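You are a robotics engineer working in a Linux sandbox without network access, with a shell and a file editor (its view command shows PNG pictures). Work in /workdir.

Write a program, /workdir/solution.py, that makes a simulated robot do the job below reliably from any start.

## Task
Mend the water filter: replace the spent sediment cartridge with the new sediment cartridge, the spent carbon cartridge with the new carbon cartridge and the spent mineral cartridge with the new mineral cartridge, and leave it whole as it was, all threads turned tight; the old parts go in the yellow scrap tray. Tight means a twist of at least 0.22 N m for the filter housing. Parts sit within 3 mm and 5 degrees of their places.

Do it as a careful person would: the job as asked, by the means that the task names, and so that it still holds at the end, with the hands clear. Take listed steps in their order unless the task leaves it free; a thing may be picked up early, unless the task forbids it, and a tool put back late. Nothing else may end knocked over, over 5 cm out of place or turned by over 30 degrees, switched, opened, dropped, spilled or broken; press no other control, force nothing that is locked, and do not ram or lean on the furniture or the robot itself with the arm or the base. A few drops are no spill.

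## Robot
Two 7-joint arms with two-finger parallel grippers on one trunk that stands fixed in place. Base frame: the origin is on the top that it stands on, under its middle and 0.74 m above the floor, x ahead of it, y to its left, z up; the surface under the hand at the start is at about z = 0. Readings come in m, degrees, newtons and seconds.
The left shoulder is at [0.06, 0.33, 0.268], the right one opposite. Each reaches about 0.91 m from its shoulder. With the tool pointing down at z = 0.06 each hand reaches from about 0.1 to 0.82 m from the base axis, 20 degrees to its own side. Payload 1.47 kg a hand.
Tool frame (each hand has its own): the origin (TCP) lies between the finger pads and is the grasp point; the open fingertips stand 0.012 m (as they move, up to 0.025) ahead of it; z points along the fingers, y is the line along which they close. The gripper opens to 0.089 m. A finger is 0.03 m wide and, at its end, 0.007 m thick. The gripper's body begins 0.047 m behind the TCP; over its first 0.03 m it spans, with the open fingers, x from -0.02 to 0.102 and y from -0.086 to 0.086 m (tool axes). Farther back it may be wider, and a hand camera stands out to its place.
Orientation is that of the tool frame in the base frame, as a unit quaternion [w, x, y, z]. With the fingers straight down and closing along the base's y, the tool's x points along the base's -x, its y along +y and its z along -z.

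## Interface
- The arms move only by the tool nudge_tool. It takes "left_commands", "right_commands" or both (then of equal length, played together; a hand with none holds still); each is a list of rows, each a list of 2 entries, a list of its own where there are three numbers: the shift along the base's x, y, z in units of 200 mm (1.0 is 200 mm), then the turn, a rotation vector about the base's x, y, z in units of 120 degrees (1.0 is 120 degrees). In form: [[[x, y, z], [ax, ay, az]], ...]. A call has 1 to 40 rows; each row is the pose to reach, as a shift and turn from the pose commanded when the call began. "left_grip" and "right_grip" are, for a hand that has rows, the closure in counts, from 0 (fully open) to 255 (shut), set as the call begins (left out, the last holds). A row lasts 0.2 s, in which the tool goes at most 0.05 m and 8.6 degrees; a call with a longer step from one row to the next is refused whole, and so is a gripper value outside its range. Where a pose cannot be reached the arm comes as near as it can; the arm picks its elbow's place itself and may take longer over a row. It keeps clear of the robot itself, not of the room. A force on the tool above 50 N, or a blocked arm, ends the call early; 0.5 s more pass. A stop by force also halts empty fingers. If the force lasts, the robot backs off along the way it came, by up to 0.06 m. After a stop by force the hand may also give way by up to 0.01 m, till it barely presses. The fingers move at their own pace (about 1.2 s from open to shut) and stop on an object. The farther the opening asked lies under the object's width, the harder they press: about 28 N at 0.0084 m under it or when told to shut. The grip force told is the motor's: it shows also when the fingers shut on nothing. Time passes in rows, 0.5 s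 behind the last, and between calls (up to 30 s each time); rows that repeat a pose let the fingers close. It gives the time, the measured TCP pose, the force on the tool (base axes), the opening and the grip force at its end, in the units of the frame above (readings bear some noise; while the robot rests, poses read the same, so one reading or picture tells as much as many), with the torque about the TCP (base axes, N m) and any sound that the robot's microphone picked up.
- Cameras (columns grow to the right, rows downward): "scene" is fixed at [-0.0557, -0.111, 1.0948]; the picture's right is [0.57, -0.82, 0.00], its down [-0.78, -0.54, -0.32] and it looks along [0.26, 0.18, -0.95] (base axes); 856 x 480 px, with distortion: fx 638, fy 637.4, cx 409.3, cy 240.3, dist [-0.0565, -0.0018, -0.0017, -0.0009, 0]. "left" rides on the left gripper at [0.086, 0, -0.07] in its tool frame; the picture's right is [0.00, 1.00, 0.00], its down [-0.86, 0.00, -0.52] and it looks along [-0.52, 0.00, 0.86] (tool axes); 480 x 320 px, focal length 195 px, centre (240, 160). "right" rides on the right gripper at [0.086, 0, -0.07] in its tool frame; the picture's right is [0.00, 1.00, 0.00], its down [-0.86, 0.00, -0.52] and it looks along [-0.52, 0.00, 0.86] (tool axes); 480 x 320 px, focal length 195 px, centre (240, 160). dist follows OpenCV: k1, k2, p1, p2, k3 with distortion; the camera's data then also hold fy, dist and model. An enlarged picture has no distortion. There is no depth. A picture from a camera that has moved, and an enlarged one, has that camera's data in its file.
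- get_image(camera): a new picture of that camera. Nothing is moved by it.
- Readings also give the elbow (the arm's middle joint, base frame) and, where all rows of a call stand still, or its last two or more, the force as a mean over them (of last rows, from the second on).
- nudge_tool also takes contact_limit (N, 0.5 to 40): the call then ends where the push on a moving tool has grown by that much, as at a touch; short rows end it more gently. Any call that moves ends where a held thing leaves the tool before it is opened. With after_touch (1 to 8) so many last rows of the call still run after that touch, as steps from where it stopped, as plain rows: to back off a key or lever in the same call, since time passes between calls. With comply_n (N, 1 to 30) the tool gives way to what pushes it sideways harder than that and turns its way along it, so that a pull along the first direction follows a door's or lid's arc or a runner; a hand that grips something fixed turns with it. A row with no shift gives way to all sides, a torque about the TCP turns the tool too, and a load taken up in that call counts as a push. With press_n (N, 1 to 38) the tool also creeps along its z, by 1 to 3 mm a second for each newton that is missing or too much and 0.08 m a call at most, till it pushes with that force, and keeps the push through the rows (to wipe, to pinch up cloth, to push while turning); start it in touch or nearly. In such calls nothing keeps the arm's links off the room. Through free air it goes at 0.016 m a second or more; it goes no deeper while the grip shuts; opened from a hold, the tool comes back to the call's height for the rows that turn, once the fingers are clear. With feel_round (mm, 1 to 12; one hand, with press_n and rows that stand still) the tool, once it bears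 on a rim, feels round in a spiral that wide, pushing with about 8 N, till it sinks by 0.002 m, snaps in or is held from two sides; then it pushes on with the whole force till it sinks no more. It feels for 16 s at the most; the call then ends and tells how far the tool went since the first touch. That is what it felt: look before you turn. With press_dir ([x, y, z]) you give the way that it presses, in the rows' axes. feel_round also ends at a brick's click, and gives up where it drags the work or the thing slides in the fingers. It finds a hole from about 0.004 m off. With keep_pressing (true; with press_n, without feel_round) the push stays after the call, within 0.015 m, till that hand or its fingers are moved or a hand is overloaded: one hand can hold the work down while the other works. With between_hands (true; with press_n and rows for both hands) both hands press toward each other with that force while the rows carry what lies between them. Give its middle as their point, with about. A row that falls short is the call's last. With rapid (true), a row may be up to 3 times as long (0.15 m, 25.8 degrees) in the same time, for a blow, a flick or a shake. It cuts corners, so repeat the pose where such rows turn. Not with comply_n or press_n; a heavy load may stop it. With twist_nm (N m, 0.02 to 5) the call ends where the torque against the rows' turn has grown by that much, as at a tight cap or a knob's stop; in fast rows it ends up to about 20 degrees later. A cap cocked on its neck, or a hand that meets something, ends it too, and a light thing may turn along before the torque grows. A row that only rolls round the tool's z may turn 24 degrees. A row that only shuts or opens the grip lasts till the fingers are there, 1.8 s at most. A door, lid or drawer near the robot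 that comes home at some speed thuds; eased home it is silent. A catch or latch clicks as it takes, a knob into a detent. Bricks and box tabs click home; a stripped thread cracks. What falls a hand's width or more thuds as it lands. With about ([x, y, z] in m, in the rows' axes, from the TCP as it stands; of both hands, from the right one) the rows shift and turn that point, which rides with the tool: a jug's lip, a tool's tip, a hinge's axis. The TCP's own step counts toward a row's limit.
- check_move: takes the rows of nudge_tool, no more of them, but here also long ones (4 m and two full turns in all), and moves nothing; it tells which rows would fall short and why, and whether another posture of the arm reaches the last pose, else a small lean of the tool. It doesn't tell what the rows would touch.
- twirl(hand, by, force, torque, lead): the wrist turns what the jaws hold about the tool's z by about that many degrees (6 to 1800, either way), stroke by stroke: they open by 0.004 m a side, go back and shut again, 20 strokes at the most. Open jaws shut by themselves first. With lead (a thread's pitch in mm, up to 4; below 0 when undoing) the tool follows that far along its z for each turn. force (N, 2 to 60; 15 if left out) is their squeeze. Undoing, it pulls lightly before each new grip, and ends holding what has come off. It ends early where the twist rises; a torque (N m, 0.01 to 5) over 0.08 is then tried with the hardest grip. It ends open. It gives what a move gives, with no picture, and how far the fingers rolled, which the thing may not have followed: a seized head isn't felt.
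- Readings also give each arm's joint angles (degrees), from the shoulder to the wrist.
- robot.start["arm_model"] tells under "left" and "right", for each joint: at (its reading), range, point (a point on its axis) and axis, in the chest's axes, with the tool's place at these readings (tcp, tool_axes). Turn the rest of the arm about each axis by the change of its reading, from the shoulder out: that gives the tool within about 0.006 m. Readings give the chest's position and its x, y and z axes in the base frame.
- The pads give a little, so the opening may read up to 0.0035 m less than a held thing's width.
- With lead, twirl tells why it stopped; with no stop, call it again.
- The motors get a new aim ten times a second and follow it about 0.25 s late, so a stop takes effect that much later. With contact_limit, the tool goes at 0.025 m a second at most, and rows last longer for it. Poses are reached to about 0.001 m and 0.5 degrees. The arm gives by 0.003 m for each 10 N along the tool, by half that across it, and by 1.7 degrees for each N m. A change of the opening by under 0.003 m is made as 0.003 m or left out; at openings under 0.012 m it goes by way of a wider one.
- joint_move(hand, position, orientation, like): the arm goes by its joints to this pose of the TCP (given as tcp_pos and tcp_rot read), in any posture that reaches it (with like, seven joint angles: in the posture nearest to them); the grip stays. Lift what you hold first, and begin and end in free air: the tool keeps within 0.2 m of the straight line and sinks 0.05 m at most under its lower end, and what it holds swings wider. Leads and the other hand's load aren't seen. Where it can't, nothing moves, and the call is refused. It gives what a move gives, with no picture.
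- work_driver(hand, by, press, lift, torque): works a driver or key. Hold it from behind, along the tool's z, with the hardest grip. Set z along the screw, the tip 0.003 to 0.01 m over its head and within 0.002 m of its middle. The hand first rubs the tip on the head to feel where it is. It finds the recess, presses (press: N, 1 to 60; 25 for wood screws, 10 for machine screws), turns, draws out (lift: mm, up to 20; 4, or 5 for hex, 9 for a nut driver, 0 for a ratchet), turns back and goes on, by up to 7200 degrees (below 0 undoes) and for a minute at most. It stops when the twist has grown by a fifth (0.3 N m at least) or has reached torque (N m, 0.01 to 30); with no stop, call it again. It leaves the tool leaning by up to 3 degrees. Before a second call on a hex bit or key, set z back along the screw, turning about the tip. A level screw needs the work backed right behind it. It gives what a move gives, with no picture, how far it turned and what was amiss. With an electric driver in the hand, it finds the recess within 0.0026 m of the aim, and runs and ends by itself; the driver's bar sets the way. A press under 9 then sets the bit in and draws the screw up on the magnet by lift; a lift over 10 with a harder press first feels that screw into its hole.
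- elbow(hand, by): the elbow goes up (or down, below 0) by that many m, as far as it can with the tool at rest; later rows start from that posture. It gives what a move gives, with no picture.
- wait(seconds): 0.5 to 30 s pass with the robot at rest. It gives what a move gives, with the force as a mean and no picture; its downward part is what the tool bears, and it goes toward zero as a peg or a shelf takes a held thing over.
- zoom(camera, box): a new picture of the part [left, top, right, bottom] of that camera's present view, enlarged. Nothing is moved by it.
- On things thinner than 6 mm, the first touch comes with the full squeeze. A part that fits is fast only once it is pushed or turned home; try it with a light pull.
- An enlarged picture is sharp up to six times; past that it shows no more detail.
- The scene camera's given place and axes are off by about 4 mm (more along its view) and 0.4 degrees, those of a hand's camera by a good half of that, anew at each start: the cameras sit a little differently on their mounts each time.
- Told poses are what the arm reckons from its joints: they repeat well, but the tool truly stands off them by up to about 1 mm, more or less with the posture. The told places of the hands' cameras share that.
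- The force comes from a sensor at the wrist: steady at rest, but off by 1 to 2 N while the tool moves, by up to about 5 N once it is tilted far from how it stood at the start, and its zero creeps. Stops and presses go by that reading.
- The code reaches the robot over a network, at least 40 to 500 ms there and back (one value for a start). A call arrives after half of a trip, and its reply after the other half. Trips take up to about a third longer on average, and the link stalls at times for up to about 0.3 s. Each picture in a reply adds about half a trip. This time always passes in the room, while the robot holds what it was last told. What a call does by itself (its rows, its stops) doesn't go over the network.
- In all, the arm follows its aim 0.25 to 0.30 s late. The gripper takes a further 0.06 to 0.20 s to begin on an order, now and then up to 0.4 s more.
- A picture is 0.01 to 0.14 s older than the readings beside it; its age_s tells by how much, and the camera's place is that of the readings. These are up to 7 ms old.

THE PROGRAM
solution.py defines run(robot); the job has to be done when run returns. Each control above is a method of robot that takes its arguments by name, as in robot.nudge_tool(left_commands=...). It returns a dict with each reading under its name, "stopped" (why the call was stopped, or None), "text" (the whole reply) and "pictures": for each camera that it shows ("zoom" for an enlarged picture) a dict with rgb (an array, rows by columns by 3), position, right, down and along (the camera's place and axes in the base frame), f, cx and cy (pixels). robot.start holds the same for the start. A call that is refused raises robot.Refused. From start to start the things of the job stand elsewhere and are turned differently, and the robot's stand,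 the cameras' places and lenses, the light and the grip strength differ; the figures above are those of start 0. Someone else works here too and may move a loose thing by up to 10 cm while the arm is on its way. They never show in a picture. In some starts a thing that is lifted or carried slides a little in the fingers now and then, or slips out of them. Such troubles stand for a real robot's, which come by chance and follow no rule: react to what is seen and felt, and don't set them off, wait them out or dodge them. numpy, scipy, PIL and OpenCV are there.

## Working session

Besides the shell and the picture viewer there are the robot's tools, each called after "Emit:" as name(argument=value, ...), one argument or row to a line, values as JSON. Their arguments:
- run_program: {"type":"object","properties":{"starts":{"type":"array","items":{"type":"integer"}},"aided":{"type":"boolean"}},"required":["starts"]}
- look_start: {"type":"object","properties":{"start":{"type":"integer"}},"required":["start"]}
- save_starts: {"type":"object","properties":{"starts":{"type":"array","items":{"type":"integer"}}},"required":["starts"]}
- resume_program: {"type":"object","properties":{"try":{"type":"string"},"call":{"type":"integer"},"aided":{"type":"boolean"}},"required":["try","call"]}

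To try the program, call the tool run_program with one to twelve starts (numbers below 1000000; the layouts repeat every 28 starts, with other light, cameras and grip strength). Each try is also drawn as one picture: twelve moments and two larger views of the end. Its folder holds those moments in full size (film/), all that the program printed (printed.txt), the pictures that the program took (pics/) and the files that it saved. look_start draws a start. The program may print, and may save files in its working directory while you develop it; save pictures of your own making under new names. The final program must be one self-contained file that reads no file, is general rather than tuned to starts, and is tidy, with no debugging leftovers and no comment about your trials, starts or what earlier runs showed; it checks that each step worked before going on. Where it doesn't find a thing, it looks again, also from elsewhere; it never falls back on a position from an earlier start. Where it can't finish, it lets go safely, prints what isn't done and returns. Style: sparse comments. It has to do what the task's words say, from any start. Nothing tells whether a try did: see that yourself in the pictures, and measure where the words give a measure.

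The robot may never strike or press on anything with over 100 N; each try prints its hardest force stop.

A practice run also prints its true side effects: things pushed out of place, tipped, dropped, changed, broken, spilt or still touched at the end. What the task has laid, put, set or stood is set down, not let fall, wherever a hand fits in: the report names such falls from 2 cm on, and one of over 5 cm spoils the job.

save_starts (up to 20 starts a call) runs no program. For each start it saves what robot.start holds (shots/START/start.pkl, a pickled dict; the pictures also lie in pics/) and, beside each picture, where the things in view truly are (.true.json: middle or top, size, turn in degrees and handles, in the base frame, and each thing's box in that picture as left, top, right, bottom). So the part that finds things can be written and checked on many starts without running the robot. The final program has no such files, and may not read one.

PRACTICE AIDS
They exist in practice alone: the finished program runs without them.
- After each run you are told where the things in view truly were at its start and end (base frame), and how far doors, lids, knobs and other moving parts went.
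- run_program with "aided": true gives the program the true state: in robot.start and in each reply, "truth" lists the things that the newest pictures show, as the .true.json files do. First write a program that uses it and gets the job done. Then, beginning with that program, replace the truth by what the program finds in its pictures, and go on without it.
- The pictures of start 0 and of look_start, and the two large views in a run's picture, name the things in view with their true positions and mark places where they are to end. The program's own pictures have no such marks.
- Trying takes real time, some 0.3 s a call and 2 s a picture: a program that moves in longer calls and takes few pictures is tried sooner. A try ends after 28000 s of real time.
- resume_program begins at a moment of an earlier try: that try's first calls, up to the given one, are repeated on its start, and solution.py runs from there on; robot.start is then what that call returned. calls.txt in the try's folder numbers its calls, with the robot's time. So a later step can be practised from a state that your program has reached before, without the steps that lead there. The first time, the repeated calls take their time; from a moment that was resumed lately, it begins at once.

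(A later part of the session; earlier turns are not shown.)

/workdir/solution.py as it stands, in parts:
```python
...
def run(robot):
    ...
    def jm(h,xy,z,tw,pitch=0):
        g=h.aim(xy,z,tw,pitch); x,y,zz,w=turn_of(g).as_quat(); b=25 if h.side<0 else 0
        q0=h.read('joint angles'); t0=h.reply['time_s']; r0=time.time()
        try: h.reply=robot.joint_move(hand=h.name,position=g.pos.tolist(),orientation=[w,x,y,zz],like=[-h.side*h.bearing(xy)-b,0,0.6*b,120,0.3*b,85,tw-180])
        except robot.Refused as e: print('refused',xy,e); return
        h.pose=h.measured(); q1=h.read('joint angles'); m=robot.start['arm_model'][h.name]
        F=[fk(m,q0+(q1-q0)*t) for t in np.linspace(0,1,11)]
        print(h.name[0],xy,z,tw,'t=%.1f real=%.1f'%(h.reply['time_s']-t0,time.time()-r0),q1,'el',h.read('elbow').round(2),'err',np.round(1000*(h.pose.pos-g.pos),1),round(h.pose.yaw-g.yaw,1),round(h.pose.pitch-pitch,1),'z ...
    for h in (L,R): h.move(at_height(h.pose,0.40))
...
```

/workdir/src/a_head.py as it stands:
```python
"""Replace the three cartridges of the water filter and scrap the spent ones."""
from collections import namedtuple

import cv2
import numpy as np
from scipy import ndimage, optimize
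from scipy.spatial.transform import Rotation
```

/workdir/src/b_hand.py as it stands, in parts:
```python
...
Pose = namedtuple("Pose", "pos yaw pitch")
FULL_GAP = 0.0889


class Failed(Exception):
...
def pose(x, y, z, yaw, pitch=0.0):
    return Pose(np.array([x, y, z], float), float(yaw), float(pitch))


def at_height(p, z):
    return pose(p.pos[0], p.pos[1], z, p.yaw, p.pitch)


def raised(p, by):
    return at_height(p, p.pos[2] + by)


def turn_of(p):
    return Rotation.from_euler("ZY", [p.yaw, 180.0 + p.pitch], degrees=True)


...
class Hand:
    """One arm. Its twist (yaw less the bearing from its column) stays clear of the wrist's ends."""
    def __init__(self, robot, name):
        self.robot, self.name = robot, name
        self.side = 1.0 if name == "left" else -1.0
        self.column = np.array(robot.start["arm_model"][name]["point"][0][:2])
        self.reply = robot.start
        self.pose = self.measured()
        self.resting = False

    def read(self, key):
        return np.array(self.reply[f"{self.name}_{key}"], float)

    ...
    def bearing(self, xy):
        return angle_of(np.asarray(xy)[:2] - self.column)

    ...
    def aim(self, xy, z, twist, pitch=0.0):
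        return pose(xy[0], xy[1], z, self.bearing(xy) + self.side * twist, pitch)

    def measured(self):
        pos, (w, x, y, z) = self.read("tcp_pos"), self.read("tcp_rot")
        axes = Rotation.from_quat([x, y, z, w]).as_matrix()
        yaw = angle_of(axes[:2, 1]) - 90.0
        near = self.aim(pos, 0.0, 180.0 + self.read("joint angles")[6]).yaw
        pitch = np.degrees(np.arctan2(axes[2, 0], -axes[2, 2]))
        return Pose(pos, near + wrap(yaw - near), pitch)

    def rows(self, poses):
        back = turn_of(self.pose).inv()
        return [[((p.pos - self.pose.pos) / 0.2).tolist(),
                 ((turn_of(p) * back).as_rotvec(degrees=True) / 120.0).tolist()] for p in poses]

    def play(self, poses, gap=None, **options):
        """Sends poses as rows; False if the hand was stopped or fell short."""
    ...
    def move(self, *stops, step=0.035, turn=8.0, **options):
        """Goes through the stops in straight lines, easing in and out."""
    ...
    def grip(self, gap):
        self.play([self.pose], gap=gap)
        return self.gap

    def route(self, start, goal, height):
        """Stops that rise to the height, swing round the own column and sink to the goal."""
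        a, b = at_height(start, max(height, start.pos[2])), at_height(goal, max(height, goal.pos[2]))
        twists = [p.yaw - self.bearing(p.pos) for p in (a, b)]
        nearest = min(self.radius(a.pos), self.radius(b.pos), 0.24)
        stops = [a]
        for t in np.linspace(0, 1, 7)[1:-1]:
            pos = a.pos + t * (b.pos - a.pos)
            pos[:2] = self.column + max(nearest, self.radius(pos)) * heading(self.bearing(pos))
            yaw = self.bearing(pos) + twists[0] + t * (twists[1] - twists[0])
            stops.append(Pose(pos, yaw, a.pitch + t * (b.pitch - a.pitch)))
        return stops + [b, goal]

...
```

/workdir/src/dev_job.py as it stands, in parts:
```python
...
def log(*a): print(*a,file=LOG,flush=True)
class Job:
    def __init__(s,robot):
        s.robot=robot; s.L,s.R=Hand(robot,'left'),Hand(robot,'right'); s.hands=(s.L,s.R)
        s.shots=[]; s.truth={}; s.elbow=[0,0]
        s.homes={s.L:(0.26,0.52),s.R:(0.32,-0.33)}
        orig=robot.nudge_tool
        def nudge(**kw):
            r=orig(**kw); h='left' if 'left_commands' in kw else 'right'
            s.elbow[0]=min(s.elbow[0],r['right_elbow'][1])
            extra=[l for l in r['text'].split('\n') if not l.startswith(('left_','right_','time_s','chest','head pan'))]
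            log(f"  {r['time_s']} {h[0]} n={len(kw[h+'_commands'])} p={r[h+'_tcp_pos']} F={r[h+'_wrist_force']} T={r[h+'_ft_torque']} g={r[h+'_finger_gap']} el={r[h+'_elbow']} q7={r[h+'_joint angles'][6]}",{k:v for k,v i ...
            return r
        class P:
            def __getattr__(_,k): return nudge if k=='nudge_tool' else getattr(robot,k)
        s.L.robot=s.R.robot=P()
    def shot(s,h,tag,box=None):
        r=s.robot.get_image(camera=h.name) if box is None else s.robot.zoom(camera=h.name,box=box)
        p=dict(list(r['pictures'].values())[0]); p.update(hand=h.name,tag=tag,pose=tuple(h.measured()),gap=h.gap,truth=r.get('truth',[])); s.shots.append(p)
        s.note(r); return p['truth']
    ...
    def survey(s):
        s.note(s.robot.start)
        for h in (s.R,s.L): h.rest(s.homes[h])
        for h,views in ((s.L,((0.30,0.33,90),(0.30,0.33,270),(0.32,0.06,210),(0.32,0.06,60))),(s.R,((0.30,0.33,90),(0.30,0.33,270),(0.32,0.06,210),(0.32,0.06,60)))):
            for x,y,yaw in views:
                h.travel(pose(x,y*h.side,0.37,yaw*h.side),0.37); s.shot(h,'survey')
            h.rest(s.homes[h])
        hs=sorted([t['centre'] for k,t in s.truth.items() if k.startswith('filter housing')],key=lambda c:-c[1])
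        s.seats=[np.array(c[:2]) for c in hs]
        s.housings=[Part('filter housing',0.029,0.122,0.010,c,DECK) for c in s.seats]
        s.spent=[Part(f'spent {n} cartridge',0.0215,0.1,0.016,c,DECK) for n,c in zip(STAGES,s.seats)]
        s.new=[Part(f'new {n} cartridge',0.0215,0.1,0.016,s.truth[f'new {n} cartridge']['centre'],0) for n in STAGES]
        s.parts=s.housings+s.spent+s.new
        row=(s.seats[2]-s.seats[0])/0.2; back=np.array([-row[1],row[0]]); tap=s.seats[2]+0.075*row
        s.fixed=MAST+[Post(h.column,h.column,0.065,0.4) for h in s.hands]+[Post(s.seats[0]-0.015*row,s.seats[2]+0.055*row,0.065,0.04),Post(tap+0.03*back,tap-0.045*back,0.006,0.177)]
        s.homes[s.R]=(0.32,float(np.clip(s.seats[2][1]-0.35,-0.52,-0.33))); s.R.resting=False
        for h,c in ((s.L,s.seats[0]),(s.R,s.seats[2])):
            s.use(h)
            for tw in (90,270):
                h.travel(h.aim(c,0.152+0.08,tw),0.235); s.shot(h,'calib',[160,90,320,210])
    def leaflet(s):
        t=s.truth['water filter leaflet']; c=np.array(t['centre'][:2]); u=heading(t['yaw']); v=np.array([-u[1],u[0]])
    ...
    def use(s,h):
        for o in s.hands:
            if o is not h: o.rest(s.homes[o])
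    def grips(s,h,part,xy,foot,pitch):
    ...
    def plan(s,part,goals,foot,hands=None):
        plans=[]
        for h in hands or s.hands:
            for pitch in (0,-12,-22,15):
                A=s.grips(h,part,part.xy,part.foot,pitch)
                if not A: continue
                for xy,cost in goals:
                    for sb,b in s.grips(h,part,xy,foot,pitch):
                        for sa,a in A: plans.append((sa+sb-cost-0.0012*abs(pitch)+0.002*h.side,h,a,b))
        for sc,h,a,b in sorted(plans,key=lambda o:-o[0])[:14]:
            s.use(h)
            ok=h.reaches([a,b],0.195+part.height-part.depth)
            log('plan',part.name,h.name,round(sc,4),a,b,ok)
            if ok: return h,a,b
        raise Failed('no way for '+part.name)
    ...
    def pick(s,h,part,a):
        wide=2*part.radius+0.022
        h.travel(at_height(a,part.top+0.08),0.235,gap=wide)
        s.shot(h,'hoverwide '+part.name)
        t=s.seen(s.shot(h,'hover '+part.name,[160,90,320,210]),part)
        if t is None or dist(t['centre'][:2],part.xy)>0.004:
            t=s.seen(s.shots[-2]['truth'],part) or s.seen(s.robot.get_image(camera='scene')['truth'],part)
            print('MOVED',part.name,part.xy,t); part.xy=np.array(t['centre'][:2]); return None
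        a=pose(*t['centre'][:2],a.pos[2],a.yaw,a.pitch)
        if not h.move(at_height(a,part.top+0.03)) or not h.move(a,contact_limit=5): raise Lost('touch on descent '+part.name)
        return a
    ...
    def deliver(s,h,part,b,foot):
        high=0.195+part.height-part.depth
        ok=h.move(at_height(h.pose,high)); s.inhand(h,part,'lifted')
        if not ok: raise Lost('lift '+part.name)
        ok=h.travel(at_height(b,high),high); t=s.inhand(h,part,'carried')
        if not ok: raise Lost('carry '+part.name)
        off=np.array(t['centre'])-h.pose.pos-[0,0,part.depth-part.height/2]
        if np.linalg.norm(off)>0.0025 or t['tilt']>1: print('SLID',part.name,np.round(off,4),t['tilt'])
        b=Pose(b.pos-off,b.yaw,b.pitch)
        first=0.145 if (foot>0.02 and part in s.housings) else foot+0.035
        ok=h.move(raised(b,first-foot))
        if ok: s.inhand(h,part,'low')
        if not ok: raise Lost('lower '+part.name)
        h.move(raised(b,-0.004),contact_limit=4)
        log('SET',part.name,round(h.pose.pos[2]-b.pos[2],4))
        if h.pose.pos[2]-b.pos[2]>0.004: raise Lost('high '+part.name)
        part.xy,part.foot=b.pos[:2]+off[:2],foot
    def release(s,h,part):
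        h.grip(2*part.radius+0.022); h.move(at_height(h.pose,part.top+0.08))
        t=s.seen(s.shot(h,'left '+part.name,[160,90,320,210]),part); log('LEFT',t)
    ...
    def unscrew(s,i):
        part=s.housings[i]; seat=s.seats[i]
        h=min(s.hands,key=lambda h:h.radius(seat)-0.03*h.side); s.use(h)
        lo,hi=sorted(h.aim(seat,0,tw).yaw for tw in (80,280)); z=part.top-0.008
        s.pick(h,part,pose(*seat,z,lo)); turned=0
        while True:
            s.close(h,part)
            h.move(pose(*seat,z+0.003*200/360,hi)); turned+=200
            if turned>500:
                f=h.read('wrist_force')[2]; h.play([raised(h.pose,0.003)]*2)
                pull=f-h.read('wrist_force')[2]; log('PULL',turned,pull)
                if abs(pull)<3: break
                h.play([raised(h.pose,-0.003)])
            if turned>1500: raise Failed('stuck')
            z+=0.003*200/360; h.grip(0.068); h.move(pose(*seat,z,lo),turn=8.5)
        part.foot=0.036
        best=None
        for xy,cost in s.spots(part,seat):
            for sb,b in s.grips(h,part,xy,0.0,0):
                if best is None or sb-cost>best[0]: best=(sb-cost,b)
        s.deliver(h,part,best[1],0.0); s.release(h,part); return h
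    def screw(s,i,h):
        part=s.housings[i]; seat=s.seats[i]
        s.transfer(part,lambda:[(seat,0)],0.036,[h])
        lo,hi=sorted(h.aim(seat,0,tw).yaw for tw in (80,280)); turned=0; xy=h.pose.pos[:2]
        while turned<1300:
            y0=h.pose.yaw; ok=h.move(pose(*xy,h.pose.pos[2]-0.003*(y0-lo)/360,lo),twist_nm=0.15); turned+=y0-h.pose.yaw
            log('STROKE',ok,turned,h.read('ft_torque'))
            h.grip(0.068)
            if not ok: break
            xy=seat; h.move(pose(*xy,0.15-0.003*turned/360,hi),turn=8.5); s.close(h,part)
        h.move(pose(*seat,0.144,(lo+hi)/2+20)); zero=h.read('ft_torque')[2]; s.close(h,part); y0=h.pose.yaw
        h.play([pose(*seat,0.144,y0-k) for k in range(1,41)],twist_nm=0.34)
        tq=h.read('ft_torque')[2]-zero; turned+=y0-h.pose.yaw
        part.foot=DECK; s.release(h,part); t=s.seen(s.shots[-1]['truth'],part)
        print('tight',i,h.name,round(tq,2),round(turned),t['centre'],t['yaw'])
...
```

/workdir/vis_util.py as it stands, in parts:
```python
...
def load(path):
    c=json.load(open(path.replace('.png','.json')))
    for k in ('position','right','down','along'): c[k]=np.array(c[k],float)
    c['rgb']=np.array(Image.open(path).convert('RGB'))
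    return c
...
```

Emit:
run_program(
  starts=[4],
  aided=true,
)

```text
start 4: the program ran to its end; ended at 43 s after 17 calls; force stops 0; side effects: none; picture: runs/012_start4/film.png
truly, at the start (base frame, m): new sediment cartridge middle [0.207, 0.341, 0.05], turned 113.0 degrees; new carbon cartridge middle [0.197, 0.119, 0.05], turned 22.0 degrees; new mineral cartridge middle [0.435, 0.165, 0.05], turned 138.0 degrees; filter housing middle [0.32, 0.18, 0.091], turned -90.0 degrees; filter housing middle [0.32, 0.08, 0.091], turned -90.0 degrees; filter housing middle [0.32, -0.02, 0.091], turned -90.0 degrees; spent sediment cartridge middle [0.32, 0.18, 0.08], turned -90.0 degrees; spent carbon cartridge middle [0.32, 0.08, 0.08], turned -90.0 degrees; spent mineral cartridge middle [0.32, -0.02, 0.08], turned -90.0 degrees; yellow scrap tray top [0.371, -0.242, 0.004], turned -83.0 degrees; water filter leaflet middle [0.601, -0.036, 0.133], turned -90.0 degrees; mill top board middle [0.31, 0.49, 0.017], turned -90.0 degrees; water filter base middle [0.32, 0.06, 0.088], turned -90.0 degrees; yellow scrap tray middle [0.371, -0.242, 0.018], turned -83.0 degrees; spindle bridge middle [0.425, 0.52, 0.01], turned -90.0 degrees; mill back wall middle [0.29, 0.595, 0.031], turned 0.0 degrees
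truly, at the end (base frame, m): new sediment cartridge middle [0.207, 0.341, 0.05], turned 113.0 degrees; new carbon cartridge middle [0.197, 0.119, 0.05], turned 22.0 degrees; new mineral cartridge middle [0.435, 0.165, 0.05], turned 138.0 degrees; filter housing middle [0.32, 0.18, 0.091], turned -90.0 degrees; filter housing middle [0.32, 0.08, 0.091], turned -90.0 degrees; filter housing middle [0.32, -0.02, 0.091], turned -90.0 degrees; spent sediment cartridge middle [0.32, 0.18, 0.08], turned -90.0 degrees; spent carbon cartridge middle [0.32, 0.08, 0.08], turned -90.0 degrees; spent mineral cartridge middle [0.32, -0.02, 0.08], turned -90.0 degrees; yellow scrap tray top [0.371, -0.242, 0.004], turned -83.0 degrees; mill back wall middle [0.29, 0.595, 0.031], turned 0.0 degrees; mill side wall middle [0.29, 0.645, 0.031], turned -90.0 degrees; mill top board middle [0.31, 0.49, 0.017], turned -90.0 degrees; yellow scrap tray middle [0.371, -0.242, 0.018], turned -83.0 degrees; mill side wall middle [0.29, 0.695, 0.031], turned -90.0 degrees; spindle bridge middle [0.425, 0.52, 0.01], turned -90.0 degrees
8.7  122.9    2.4   71.3 -102. ] el [ 0.04 -0.34  0.56] err [0.  0.2 0.4] -0.0 0.2 z 0.280..0.291 tilt 1.3 ely -0.40 []
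r (0.32, -0.02) 0.28 280 t=4.7 real=3.9 [ 36.3 -14.6  12.4 123.2   3.2  71.   97.1] el [ 0.03 -0.34  0.57] err [-0.3  0.  -0.3] 0.2 0.0 z 0.280..0.281 tilt 0.2 ely -0.34 []
r (0.22, -0.25) 0.28 120 t=4.4 real=4.7 [ 25.6 -55.7   3.6 148.2   1.5  87.3 -36.3] el [-0.13 -0.42  0.48] err [22.3 24.1 11.8] -22.6 -0.7 z 0.280..0.303 tilt 2.4 ely -0.42 ['the right forearm leant on something, up to 52 N', 'hardest press of base, trunk or arm so far: 52 N', 'stops so far: 1', 'stopped (right hand): the arm was blocked; the commanded pose is now the measured one']
r (0.32, -0.33) 0.4 180 t=1.6 real=1.4 [  0.4 -39.3  -0.4 122.1  -0.2  97.4   0.2] el [-0.09 -0.33  0.53] err [ 0.4 -0.8  0.7] 0.0 -0.2 z 0.292..0.401 tilt 1.5 ely -0.42 ['hardest press of base, trunk or arm so far: 52 N', 'stops so far: 1']
l (0.32, 0.18) 0.28 80 t=24.1 real=4.0 [ 3.040e+01 -3.560e+01 -1.000e-01  1.401e+02 -3.000e-01  7.530e+01
 -9.960e+01] el [-0.05  0.4   0.54] err [-0.4 -0.4 -0.4] 0.0 -0.2 z 0.280..0.400 tilt 0.3 ely 0.24 ['hardest press of base, trunk or arm so far: 52 N', 'stops so far: 1']
refused (0.3, -0.25) it found no way there; nothing moved
l (0.207, 0.341) 0.28 180 t=2.9 real=3.2 [-4.300e+00 -5.780e+01 -1.000e-01  1.493e+02  1.000e-01  1.006e+02
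 -1.000e-01] el [-0.16  0.31  0.47] err [-0.1 -0.2  0. ] -0.1 -0.1 z 0.280..0.283 tilt 12.1 ely 0.31 ['hardest press of base, trunk or arm so far: 52 N', 'stops so far: 1']
l (0.156, 0.258) 0.28 180 t=1.6 real=2.4 [ 36.4 -53.7   0.5 147.7   0.2 108.   -0.6] el [-0.11  0.45  0.48] err [-0.3 -0.1 -0.4] -0.3 -0.1 z 0.279..0.280 tilt 22.0 ely 0.31 ['hardest press of base, trunk or arm so far: 52 N', 'stops so far: 1']
l (0.32, -0.02) 0.28 100 t=2.1 real=1.5 [ 44.5  -2.7  19.2 112.1 -19.8  79.3 -64.5] el [0.07 0.29 0.56] err [ 0.2 -0.6  0.2] 0.2 0.1 z 0.280..0.305 tilt 22.3 ely 0.29 ['hardest press of base, trunk or arm so far: 52 N', 'stops so far: 1']
l (0.05, 0.13) 0.28 180 t=2.1 real=1.8 [ 90.5 -58.3   1.7 151.1   1.3  87.3  -1.5] el [0.06 0.55 0.47] err [-0.5  0.3  0. ] 0.1 -0.1 z 0.280..0.309 tilt 21.9 ely 0.29 ['hardest press of base, trunk or arm so far: 52 N', 'stops so far: 1']
l (0.26, 0.52) 0.4 180 t=3.6 real=3.6 [-44.7 -36.6   0.6 120.7   0.4  96.   -0.6] el [-0.03  0.24  0.54] err [-0.6  0.4 -0.2] 0.1 -0.0 z 0.280..0.400 tilt 0.2 ely 0.24 ['hardest press of base, trunk or arm so far: 52 N', 'stops so far: 1']
```

```bash
cd /workdir && head -8 runs/012_start4/printed.txt | cut -c1-250; cat > src/dev_jm.py <<'E'

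import time
def fk(model,q):
    p=np.array(model['tcp']); R=Rotation.from_matrix(np.array(model['tool_axes']).T); e=np.array(model['point'][3])
    for j in range(6,-1,-1):
        T=Rotation.from_rotvec(np.array(model['axis'][j])*np.radians(q[j]-model['at'][j])); c=np.array(model['point'][j])
        p=c+T.apply(p-c); R=T*R
        if j<3: e=c+T.apply(e-c)
    return p+[0,0,0.268],R,e+[0,0,0.268]
def ik(h,m,g,q3):
    def res(q):
        p,R,e=fk(m,q); return np.r_[(p-g.pos)*300,(R*turn_of(g).inv()).as_rotvec(degrees=True),q[2]-q3]
    b=h.bearing(g.pos)
    s=optimize.least_squares(res,[-h.side*b-q3,-30,q3,120,0,85,h.side*(g.yaw-b)-180]); return s.x
def run(robot):
    L,R=Hand(robot,'left'),Hand(robot,'right')
    def jm(h,xy,z,tw,q3,pitch=0):
        g=h.aim(xy,z,tw,pitch); x,y,zz,w=turn_of(g).as_quat(); m=robot.start['arm_model'][h.name]
        q0=h.read('joint angles'); t0=h.reply['time_s']; like=ik(h,m,g,q3)
        try: h.reply=robot.joint_move(hand=h.name,position=g.pos.tolist(),orientation=[w,x,y,zz],like=like.tolist())
        except robot.Refused as e: print('refused',xy,e); return
        h.pose=h.measured(); q1=h.read('joint angles')
        F=[fk(m,q0+(q1-q0)*t) for t in np.linspace(0,1,11)]
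        print(h.name[0],xy,z,tw,'t=%.1f'%(h.reply['time_s']-t0),like.round().astype(int),q1.round().astype(int),'el',h.read('elbow').round(2),'z %.3f..%.3f'%(min(f[0][2] for f in F),max(f[0][2] for f in F)),'tilt %.1f'%max(np.degrees(np.arccos(-f[1].as_matrix()[2,2])) for f in F),'ely %.2f'%min(f[2][1] for f in F),h.reply['stopped'])
    for h in (L,R): h.move(at_height(h.pose,0.40))
    jm(L,(0.26,0.52),0.4,180,0); jm(R,(0.32,-0.33),0.4,180,20)
    jm(R,(0.32,0.18),0.28,180,20); jm(R,(0.3,-0.25),0.28,180,25); jm(R,(0.32,-0.02),0.28,80,25); jm(R,(0.32,-0.02),0.28,280,25); jm(R,(0.22,-0.25),0.28,120,35);jm(R,(0.32,-0.33),0.4,180,20)
E
cat src/a_head.py src/b_hand.py src/dev_jm.py > solution.py
```

```text
l (0.26, 0.52) 0.4 180 t=5.1 real=3.4 [-44.6 -36.6   0.7 120.7   0.4  96.   -0.4] el [-0.03  0.24  0.54] err [0.2 0.  0. ] 0.1 -0.1 z 0.400..0.415 tilt 1.6 ely 0.24 []
r (0.32, -0.33) 0.4 180 t=7.3 real=4.0 [ -0.4 -39.6   0.2 122.5   0.2  97.1  -0.3] el [-0.09 -0.33  0.53] err [-0.2  0.1 -0.4] 0.0 0.0 z 0.400..0.427 tilt 7.3 ely -0.33 []
r (0.32, 0.18) 0.28 180 t=2.0 real=2.0 [61.7 19.2  1.9 83.9 -0.9 77.1  0.7] el [ 0.13 -0.2   0.53] err [-1.4  0.6 -1.1] 0.0 -0.1 z 0.278..0.402 tilt 0.6 ely -0.35 []
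r (0.3, -0.25) 0.28 180 t=2.1 real=2.4 [ 22.  -45.9  -2.7 145.8  -1.9  80.1   2.1] el [-0.1  -0.4   0.51] err [-0.2 -0.4 -0.1] -0.0 -0.1 z 0.278..0.326 tilt 1.3 ely -0.40 []
r (0.32, -0.02) 0.28 80 t=2.9 real=2.1 [  40.3  -14.2    8.7  122.9    2.4   71.3 -102. ] el [ 0.04 -0.34  0.56] err [0.  0.2 0.4] -0.0 0.2 z 0.280..0.291 tilt 1.3 ely -0.40 []
r (0.32, -0.02) 0.28 280 t=4.7 real=3.9 [ 36.3 -14.6  12.4 123.2   3.2  71.   97.1] el [ 0.03 -0.34  0.57] err [-0.3  0.  -0.3] 0.2 0.0 z 0.280..0.281 tilt 0.2 ely -0.34 []
r (0.22, -0.25) 0.28 120 t=4.4 real=4.7 [ 25.6 -55.7   3.6 148.2   1.5  87.3 -36.3] el [-0.13 -0.42  0.48] err [22.3 24.1 11.8] -22.6 -0.7 z 0.280..0.303 tilt 2.4 ely -0.42 ['the right forearm leant on something, up to 52 N', 'hardest press of base, 
r (0.32, -0.33) 0.4 180 t=1.6 real=1.4 [  0.4 -39.3  -0.4 122.1  -0.2  97.4   0.2] el [-0.09 -0.33  0.53] err [ 0.4 -0.8  0.7] 0.0 -0.2 z 0.292..0.401 tilt 1.5 ely -0.42 ['hardest press of base, trunk or arm so far: 52 N', 'stops so far: 1']
```

Emit:
run_program(
  starts=[2],
  aided=true,
)

```text
start 2: the program ran to its end; ended at 29 s after 10 calls; force stops 0; side effects: none; picture: runs/013_start2/film.png
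truly, at the start (base frame, m): new sediment cartridge middle [0.325, -0.009, 0.05], turned 114.0 degrees; new carbon cartridge middle [0.139, 0.017, 0.05], turned -46.0 degrees; new mineral cartridge middle [0.193, -0.315, 0.05], turned -34.0 degrees; filter housing middle [0.32, -0.12, 0.091], turned -90.0 degrees; filter housing middle [0.32, -0.22, 0.091], turned -90.0 degrees; filter housing middle [0.32, -0.32, 0.091], turned -90.0 degrees; spent sediment cartridge middle [0.32, -0.12, 0.08], turned -90.0 degrees; spent carbon cartridge middle [0.32, -0.22, 0.08], turned -90.0 degrees; spent mineral cartridge middle [0.32, -0.32, 0.08], turned -90.0 degrees; yellow scrap tray middle [0.244, -0.517, 0.018], turned -88.0 degrees; water filter base middle [0.32, -0.24, 0.088], turned -90.0 degrees; water filter leaflet middle [0.632, -0.237, 0.133], turned -84.0 degrees; spindle bridge middle [0.425, 0.22, 0.01], turned -90.0 degrees; mill top board middle [0.31, 0.19, 0.017], turned -90.0 degrees
truly, at the end (base frame, m): new sediment cartridge middle [0.325, -0.009, 0.05], turned 114.0 degrees; new carbon cartridge middle [0.139, 0.017, 0.05], turned -46.0 degrees; new mineral cartridge middle [0.193, -0.315, 0.05], turned -34.0 degrees; filter housing middle [0.32, -0.12, 0.091], turned -90.0 degrees; filter housing middle [0.32, -0.22, 0.091], turned -90.0 degrees; filter housing middle [0.32, -0.32, 0.091], turned -90.0 degrees; spent sediment cartridge middle [0.32, -0.12, 0.08], turned -90.0 degrees; spent carbon cartridge middle [0.32, -0.22, 0.08], turned -90.0 degrees; spent mineral cartridge middle [0.32, -0.32, 0.08], turned -90.0 degrees; yellow scrap tray top [0.244, -0.517, 0.004], turned -88.0 degrees; water filter base middle [0.32, -0.24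, 0.088], turned -90.0 degrees; mill side wall middle [0.29, 0.395, 0.031], turned -90.0 degrees; mill plinth middle [0.32, 0.52, 0.05], turned -90.0 degrees; mill side wall middle [0.29, 0.345, 0.031], turned -90.0 degrees; mill back wall middle [0.29, 0.295, 0.031], turned 0.0 degrees; bean hopper middle [0.465, 0.625, 0.028], turned -90.0 degrees
l (0.26, 0.52) 0.4 180 t=6.0 [-44 -37   0 121   0  96   0] [-44 -37   0 121   0  96   0] el [-0.04  0.24  0.53] z 0.399..0.425 tilt 1.6 ely 0.24 None
r (0.32, -0.33) 0.4 180 t=8.2 [-36 -44  20 122  14 100 -19] [-33 -43  19 122  13  99 -18] el [-0.07 -0.22  0.52] z 0.400..0.403 tilt 0.8 ely -0.25 None
r (0.32, 0.18) 0.28 180 t=2.7 [47 20 20 84 -7 77  4] [46 20 21 84 -8 77  5] el [ 0.15 -0.21  0.53] z 0.280..0.404 tilt 1.3 ely -0.31 None
r (0.3, -0.25) 0.28 180 t=2.7 [-18 -52  25 145  20  85 -22] [-19 -52  25 145  20  85 -23] el [-0.12 -0.24  0.49] z 0.280..0.335 tilt 0.7 ely -0.32 None
r (0.32, -0.02) 0.28 80 t=2.8 [  22  -16   25  123    7   71 -106] [  21  -16   26  123    7   72 -106] el [ 0.02 -0.32  0.56] z 0.280..0.291 tilt 0.9 ely -0.32 None
r (0.32, -0.02) 0.28 280 t=5.0 [ 22 -16  25 123   7  71  94] [ 21 -16  26 123   7  72  94] el [ 0.02 -0.32  0.56] z 0.280..0.280 tilt 0.2 ely -0.32 None
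refused (0.22, -0.25) it found no way there; nothing moved
r (0.32, -0.33) 0.4 180 t=3.7 [-36 -44  20 122  14 100 -19] [-34 -43  18 122  13 100 -18] el [-0.07 -0.22  0.52] z 0.280..0.400 tilt 0.7 ely -0.32 None
```

```bash
cd /workdir && python3 - <<'E'
s=open('src/b_hand.py').read()
i=s.index("    def route(self")
s=s[:i]+'''    def roll(self, yaw, gap, step=22.0, **options):
        """Sets the fingers, then turns about the tool's own axis."""
        count = int(np.ceil(abs(yaw - self.pose.yaw) / step))
        yaws = np.linspace(self.pose.yaw, yaw, count + 1)
        return self.play([Pose(self.pose.pos, y, 0.0) for y in yaws], gap=gap, **options)

    def links(self, angles):
        """Tool position, tool rotation and elbow position at these joint angles."""
        points = np.array([self.model["tcp"], self.model["point"][3]])
        axes = np.array(self.model["tool_axes"]).T
        turns = np.radians(angles - self.model["at"])[:, None] * self.model["axis"]
        for j, turn in reversed(list(enumerate(Rotation.from_rotvec(turns).as_matrix()))):
            moved = slice(0, 2 if j < 3 else 1)
            points[moved] = (points[moved] - self.model["point"][j]) @ turn.T + self.model["point"][j]
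            axes = turn @ axes
        return points[0] + self.chest, axes, points[1] + self.chest

    def postures(self, goal):
        """Joint angles for the pose, those first that keep the elbow off a wall at the side."""
        bearing, axes = self.bearing(goal.pos), turn_of(goal).as_matrix()
        low, high = np.array(self.model["range"]).T

        def miss(angles, swivel):
            pos, now, _ = self.links(angles)
            return np.concatenate([300 * (pos - goal.pos), 40 * (now - axes).ravel(), [angles[2] - swivel]])

        found = []
        for swivel in (0.0, 12.0, 24.0, 40.0):
            guess = [-self.side * bearing - swivel, -30, swivel, 120, 0, 85, self.side * (goal.yaw - bearing) - 180]
            fit = optimize.least_squares(miss, guess, args=(swivel,), method="lm", max_nfev=200)
            if fit.cost < 0.05 and np.all((low < fit.x) & (fit.x < high)):
                found.append((max(0.0, self.side * self.links(fit.x)[2][1] - self.elbow_room), fit.x))
                if len(found) > 1 and found[-2][0] == 0.0:
                    break
        found.sort(key=lambda f: f[0])
        return [angles for out, angles in found if out < found[0][0] + 0.02]

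    def swing(self, goal):
        self.resting = False
        x, y, z, w = turn_of(goal).as_quat()
        for angles in self.postures(goal):
            try:
                self.reply = self.robot.joint_move(hand=self.name, position=goal.pos.tolist(),
                                                   orientation=[w, x, y, z], like=angles.tolist())
            except self.robot.Refused:
                continue
            if self.reply["stopped"]:
                self.pose = self.measured()
                return False
            self.pose = goal
            return True
        return False

    def travel(self, goal):
        """Rises clear of everything on the table and swings over to the goal."""
        if self.pose.pos[2] < HOVER - 0.005 and not self.move(at_height(self.pose, HOVER)):
            return False
        return self.swing(goal)

    def reaches(self, goal):
        try:
            text = self.robot.check_move(**{f"{self.name}_commands": self.rows([goal])})["text"]
        except self.robot.Refused as e:
            log('REFUSED',e)
            return False
        log('CHECK',text)
        return True

    def rest(self):
        if not self.resting:
            self.resting = self.travel(self.aim(self.home, 0.40, 180.0))
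'''
s=s.replace('''        self.column = np.array(robot.start["arm_model"][name]["point"][0][:2])
''','''        self.model = robot.start["arm_model"][name]
        self.chest = np.array(robot.start["chest position"])
        self.column = np.array(self.model["point"][0][:2])
        self.home = np.array([0.32, self.column[1]])
        self.elbow_room = abs(self.column[1]) + 0.005
''').replace("FULL_GAP = 0.0889\n","FULL_GAP = 0.0889\nHOVER = 0.23\n")
open('src/b_hand.py','w').write(s)

s=open('src/dev_job.py').read()
s=s.replace("        s.homes={s.L:(0.26,0.52),s.R:(0.32,-0.33)}\n","        s.L.home=(0.26,0.52); s.L.elbow_room=0.6\n")
s=s.replace('''        orig=robot.nudge_tool
        def nudge(**kw):
            r=orig(**kw); h='left' if 'left_commands' in kw else 'right'
''','''        def nudge(f,**kw):
            h=kw.get('hand') or ('left' if 'left_commands' in kw else 'right')
            try: r=getattr(robot,f)(**kw)
            except robot.Refused as e: log('REFUSED',f,kw if f!='nudge_tool' else '',e); raise
''')
s=s.replace("""n={len(kw[h+'_commands'])}""","""n={len(kw.get(h+'_commands',[]))}""").replace("q7={r[h+'_joint angles'][6]}","q={np.round(r[h+'_joint angles']).astype(int)}").replace("if 'comm' not in k}","if 'comm' not in k and f=='nudge_tool'}")
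s=s.replace("l.startswith(('left_','right_',","l.startswith(('left','right',")
s=s.replace("return nudge if k=='nudge_tool' else","return (lambda **kw: nudge(k,**kw)) if k in('nudge_tool','joint_move') else")
s=s.replace("        for h in (s.R,s.L): h.rest(s.homes[h])\n","        for h in (s.R,s.L): h.move(at_height(h.pose,0.40))\n        s.R.rest()\n")
s=s.replace("h.travel(pose(x,y*h.side,0.37,yaw*h.side),0.37)","h.travel(pose(x,y*h.side,0.37,yaw*h.side))")
s=s.replace("h.rest(s.homes[h])","h.rest()").replace("o.rest(s.homes[o])","o.rest()")
s=s.replace("s.homes[s.R]=(0.32,float(np.clip(s.seats[2][1]-0.35,-0.52,-0.33))); s.R.resting=False","s.R.home=(0.32,float(np.clip(s.seats[2][1]-0.35,-0.52,-0.33))); s.R.resting=False; s.R.elbow_room=max(0.335,-(s.seats[2][1]-0.51+0.16))")
s=s.replace('''            for tw in (90,270):
                h.travel(h.aim(c,0.152+0.08,tw),0.235); s.shot(h,'calib',[160,90,320,210])
''','''            h.travel(h.aim(c,HOVER,90)); s.shot(h,'calib',[160,90,320,210])
            h.roll(h.aim(c,HOVER,270).yaw,None); s.shot(h,'calib',[160,90,320,210])
''')
s=s.replace("ok=h.reaches([a,b],0.195+part.height-part.depth)","ok=h.reaches(a) and h.reaches(b)")
s=s.replace("        h.travel(at_height(a,part.top+0.08),0.235,gap=wide)\n","        if not h.travel(at_height(a,HOVER)): raise Failed('travel')\n")
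s=s.replace("h.move(at_height(a,part.top+0.03))","h.move(at_height(a,part.top+0.035),gap=wide)")
s=s.replace("[160,90,320,210]),part)\n        if t is None","[160,70,320,210]),part)\n        if t is None")
s=s.replace("ok=h.travel(at_height(b,high),high)","ok=h.travel(at_height(b,high))")
s=s.replace("h.grip(2*part.radius+0.022); h.move(at_height(h.pose,part.top+0.08))","h.grip(2*part.radius+0.022); h.move(at_height(h.pose,HOVER))")
i=s.index("        lo,hi=sorted(h.aim(seat,0,tw).yaw for tw in (80,280)); z=");j=s.index("        part.foot=0.036")
s=s[:i]+'''        lo,hi=sorted(h.aim(seat,0,tw).yaw for tw in (55,305)); z=part.top-0.007
        s.pick(h,part,pose(*seat,z,lo)); turned=0
        while True:
            h.roll(hi,0.0); turned+=250
            if turned>600:
                f=h.read('wrist_force')[2]; h.play([raised(h.pose,0.005)]*2)
                pull=f-h.read('wrist_force')[2]; log('PULL',turned,pull)
                if h.pose.pos[2]-h.measured().pos[2]<0.0015 and h.read('wrist_force')[2]>-3.5: break
                h.play([raised(h.pose,-0.005)])
            if turned>1500: raise Failed('stuck')
            h.roll(lo,0.068)
'''+s[j:]
i=s.index("        lo,hi=sorted(h.aim(seat,0,tw).yaw for tw in (80,280)); turned");j=s.index("        tq=h.read")
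s=s[:i]+'''        lo,hi=sorted(h.aim(seat,0,tw).yaw for tw in (55,305)); turned=0
        while turned<1300:
            y0=h.pose.yaw; fast=turned<640
            ok=h.roll(max(lo,y0-(640-turned)) if fast else lo,0.0,step=22 if fast else 6,twist_nm=0.15); turned+=y0-h.pose.yaw
            log('STROKE',ok,turned,h.read('ft_torque'))
            if not ok: break
            if h.pose.yaw<lo+90: h.roll(hi,0.068)
        h.roll(max(h.pose.yaw,lo+60),0.068); zero=h.read('ft_torque')[2]; y0=h.pose.yaw
        h.roll(y0-39,0.0,step=1,twist_nm=0.34)
'''+s[j:]
s=s.replace("            for h in s.hands: h.rest()\n","        for h in s.hands: h.rest()\n")
open('src/dev_job.py','w').write(s)
E
cat src/a_head.py src/b_hand.py src/c_room.py src/dev_job.py > solution.py; python3 -m py_compile solution.py; python3 - <<'E'
import pickle,time,sys,os
os.chdir('/tmp'); sys.path.insert(0,'/workdir')
import solution as S, numpy as np
class R: start=pickle.load(open('/workdir/shots/4/start.pkl','rb'))
h=S.Hand(R,'right')
for xy,tw in (((0.3,-0.25),180),((0.22,-0.25),120),((0.32,0.18),90),((0.12,-0.095),180),((0.5,0.4),180)):
    t=time.time(); P=h.postures(h.aim(xy,0.28,tw)); print(xy,time.time()-t,[(p.round(),h.links(p)[2].round(2)) for p in P])
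E
```

```text
(0.3, -0.25) 0.01008749008178711 [(array([  2., -47.,  12., 146.,   9.,  81., -10.]), array([-0.12, -0.32,  0.5 ])), (array([-17., -51.,  24., 145.,  19.,  84., -21.]), array([-0.12, -0.25,  0.49]))]
(0.22, -0.25) 0.016543149948120117 [(array([-21., -73.,  24., 151.,  23., 100., -96.]), array([-0.18, -0.22,  0.4 ])), (array([  5., -65.,  12., 153.,  11.,  92., -76.]), array([-0.19, -0.34,  0.44]))]
(0.32, 0.18) 0.006999492645263672 [(array([ 63.,  19.,   0.,  84.,   0.,  77., -90.]), array([ 0.13, -0.2 ,  0.53])), (array([ 53.,  19.,  12.,  84.,  -4.,  77., -87.]), array([ 0.14, -0.21,  0.53]))]
(0.12, -0.095) 0.015574216842651367 [(array([ -6., -82.,  40., 142.,  43., 111., -57.]), array([-0.22, -0.27,  0.35]))]
(0.5, 0.4) 0.028308629989624023 []
```

Emit:
run_program(
  starts=[4,2],
  aided=true,
)

```text
start 4: the program ran to its end; ended at 481 s after 287 calls; force stops 0; side effects: none; picture: runs/014_start4/film.png
truly, at the start (base frame, m): new sediment cartridge middle [0.207, 0.341, 0.05], turned 113.0 degrees; new carbon cartridge middle [0.197, 0.119, 0.05], turned 22.0 degrees; new mineral cartridge middle [0.435, 0.165, 0.05], turned 138.0 degrees; filter housing middle [0.32, 0.18, 0.091], turned -90.0 degrees; filter housing middle [0.32, 0.08, 0.091], turned -90.0 degrees; filter housing middle [0.32, -0.02, 0.091], turned -90.0 degrees; spent sediment cartridge middle [0.32, 0.18, 0.08], turned -90.0 degrees; spent carbon cartridge middle [0.32, 0.08, 0.08], turned -90.0 degrees; spent mineral cartridge middle [0.32, -0.02, 0.08], turned -90.0 degrees; yellow scrap tray top [0.371, -0.242, 0.004], turned -83.0 degrees; water filter leaflet middle [0.601, -0.036, 0.133], turned -90.0 degrees; mill top board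 middle [0.31, 0.49, 0.017], turned -90.0 degrees; water filter base middle [0.32, 0.06, 0.088], turned -90.0 degrees; yellow scrap tray middle [0.371, -0.242, 0.018], turned -83.0 degrees; spindle bridge middle [0.425, 0.52, 0.01], turned -90.0 degrees; mill back wall middle [0.29, 0.595, 0.031], turned 0.0 degrees
truly, at the end (base frame, m): new sediment cartridge middle [0.32, 0.181, 0.08], turned 153.0 degrees; new carbon cartridge middle [0.32, 0.079, 0.08], turned 35.0 degrees; new mineral cartridge middle [0.32, -0.021, 0.08], turned -147.0 degrees; filter housing middle [0.32, 0.18, 0.091], turned 168.0 degrees; filter housing middle [0.32, 0.08, 0.091], turned -178.0 degrees; filter housing middle [0.32, -0.02, 0.097], turned 99.0 degrees; spent sediment cartridge middle [0.306, -0.25, 0.054], turned -135.0 degrees; spent carbon cartridge middle [0.371, -0.242, 0.054], turned -131.0 degrees; spent mineral cartridge middle [0.436, -0.236, 0.054], turned -141.0 degrees; yellow scrap tray top [0.371, -0.242, 0.004], turned -83.0 degrees; mill back wall middle [0.29, 0.595, 0.031], turned 0.0 degrees; mill side wall middle [0.29, 0.645, 0.031], turned -90.0 degrees; mill top board middle [0.31, 0.49, 0.017], turned -90.0 degrees; mill side wall middle [0.29, 0.695, 0.031], turned -90.0 degrees; yellow scrap tray middle [0.371, -0.242, 0.018], turned -83.0 degrees; spindle bridge middle [0.425, 0.52, 0.01], turned -90.0 degrees
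SLID new sediment cartridge [-0.001 -0.003  0.001] 0
tight 0 left -0.09 712 [0.32, 0.18, 0.091] 168.0
SLID filter housing [-0.    -0.002  0.002] 0
tight 1 left -0.34 712 [0.32, 0.08, 0.091] -178.0
tight 2 left 0.05 61 [0.32, -0.02, 0.097] 99.0
right elbow min y -0.357

start 2: the program ran to its end; ended at 539 s after 276 calls; force stops 0; side effects: none; picture: runs/014_start2/film.png
truly, at the start (base frame, m): new sediment cartridge middle [0.325, -0.009, 0.05], turned 114.0 degrees; new carbon cartridge middle [0.139, 0.017, 0.05], turned -46.0 degrees; new mineral cartridge middle [0.193, -0.315, 0.05], turned -34.0 degrees; filter housing middle [0.32, -0.12, 0.091], turned -90.0 degrees; filter housing middle [0.32, -0.22, 0.091], turned -90.0 degrees; filter housing middle [0.32, -0.32, 0.091], turned -90.0 degrees; spent sediment cartridge middle [0.32, -0.12, 0.08], turned -90.0 degrees; spent carbon cartridge middle [0.32, -0.22, 0.08], turned -90.0 degrees; spent mineral cartridge middle [0.32, -0.32, 0.08], turned -90.0 degrees; yellow scrap tray middle [0.244, -0.517, 0.018], turned -88.0 degrees; water filter base middle [0.32, -0.24, 0.088], turned -90.0 degrees; water filter leaflet middle [0.632, -0.237, 0.133], turned -84.0 degrees; spindle bridge middle [0.425, 0.22, 0.01], turned -90.0 degrees; mill top board middle [0.31, 0.19, 0.017], turned -90.0 degrees
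truly, at the end (base frame, m): new sediment cartridge middle [0.32, -0.12, 0.08], turned 136.0 degrees; new carbon cartridge middle [0.32, -0.22, 0.08], turned -65.0 degrees; new mineral cartridge middle [0.32, -0.32, 0.08], turned 7.0 degrees; filter housing middle [0.32, -0.12, 0.097], turned 150.0 degrees; filter housing middle [0.32, -0.22, 0.097], turned 166.0 degrees; filter housing middle [0.32, -0.32, 0.091], turned -117.0 degrees; spent sediment cartridge middle [0.179, -0.519, 0.054], turned 158.0 degrees; spent carbon cartridge middle [0.31, -0.514, 0.054], turned -180.0 degrees; spent mineral cartridge middle [0.244, -0.517, 0.054], turned 163.0 degrees; yellow scrap tray top [0.244, -0.517, 0.004], turned -88.0 degrees; mill side wall middle [0.29, 0.395, 0.031], turned -90.0 degrees; mill plinth middle [0.32, 0.52, 0.05], turned -90.0 degrees; yellow scrap tray middle [0.244, -0.517, 0.018], turned -88.0 degrees; mill side wall middle [0.29, 0.345, 0.031], turned -90.0 degrees; mill back wall middle [0.29, 0.295, 0.031], turned 0.0 degrees; bean hopper middle [0.465, 0.625, 0.028], turned -90.0 degrees
tight 0 right 0.03 42 [0.32, -0.12, 0.097] 150.0
tight 1 right 0.0 40 [0.32, -0.22, 0.097] 166.0
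tight 2 right -0.12 712 [0.32, -0.32, 0.091] -117.0
right elbow min y -0.523
```

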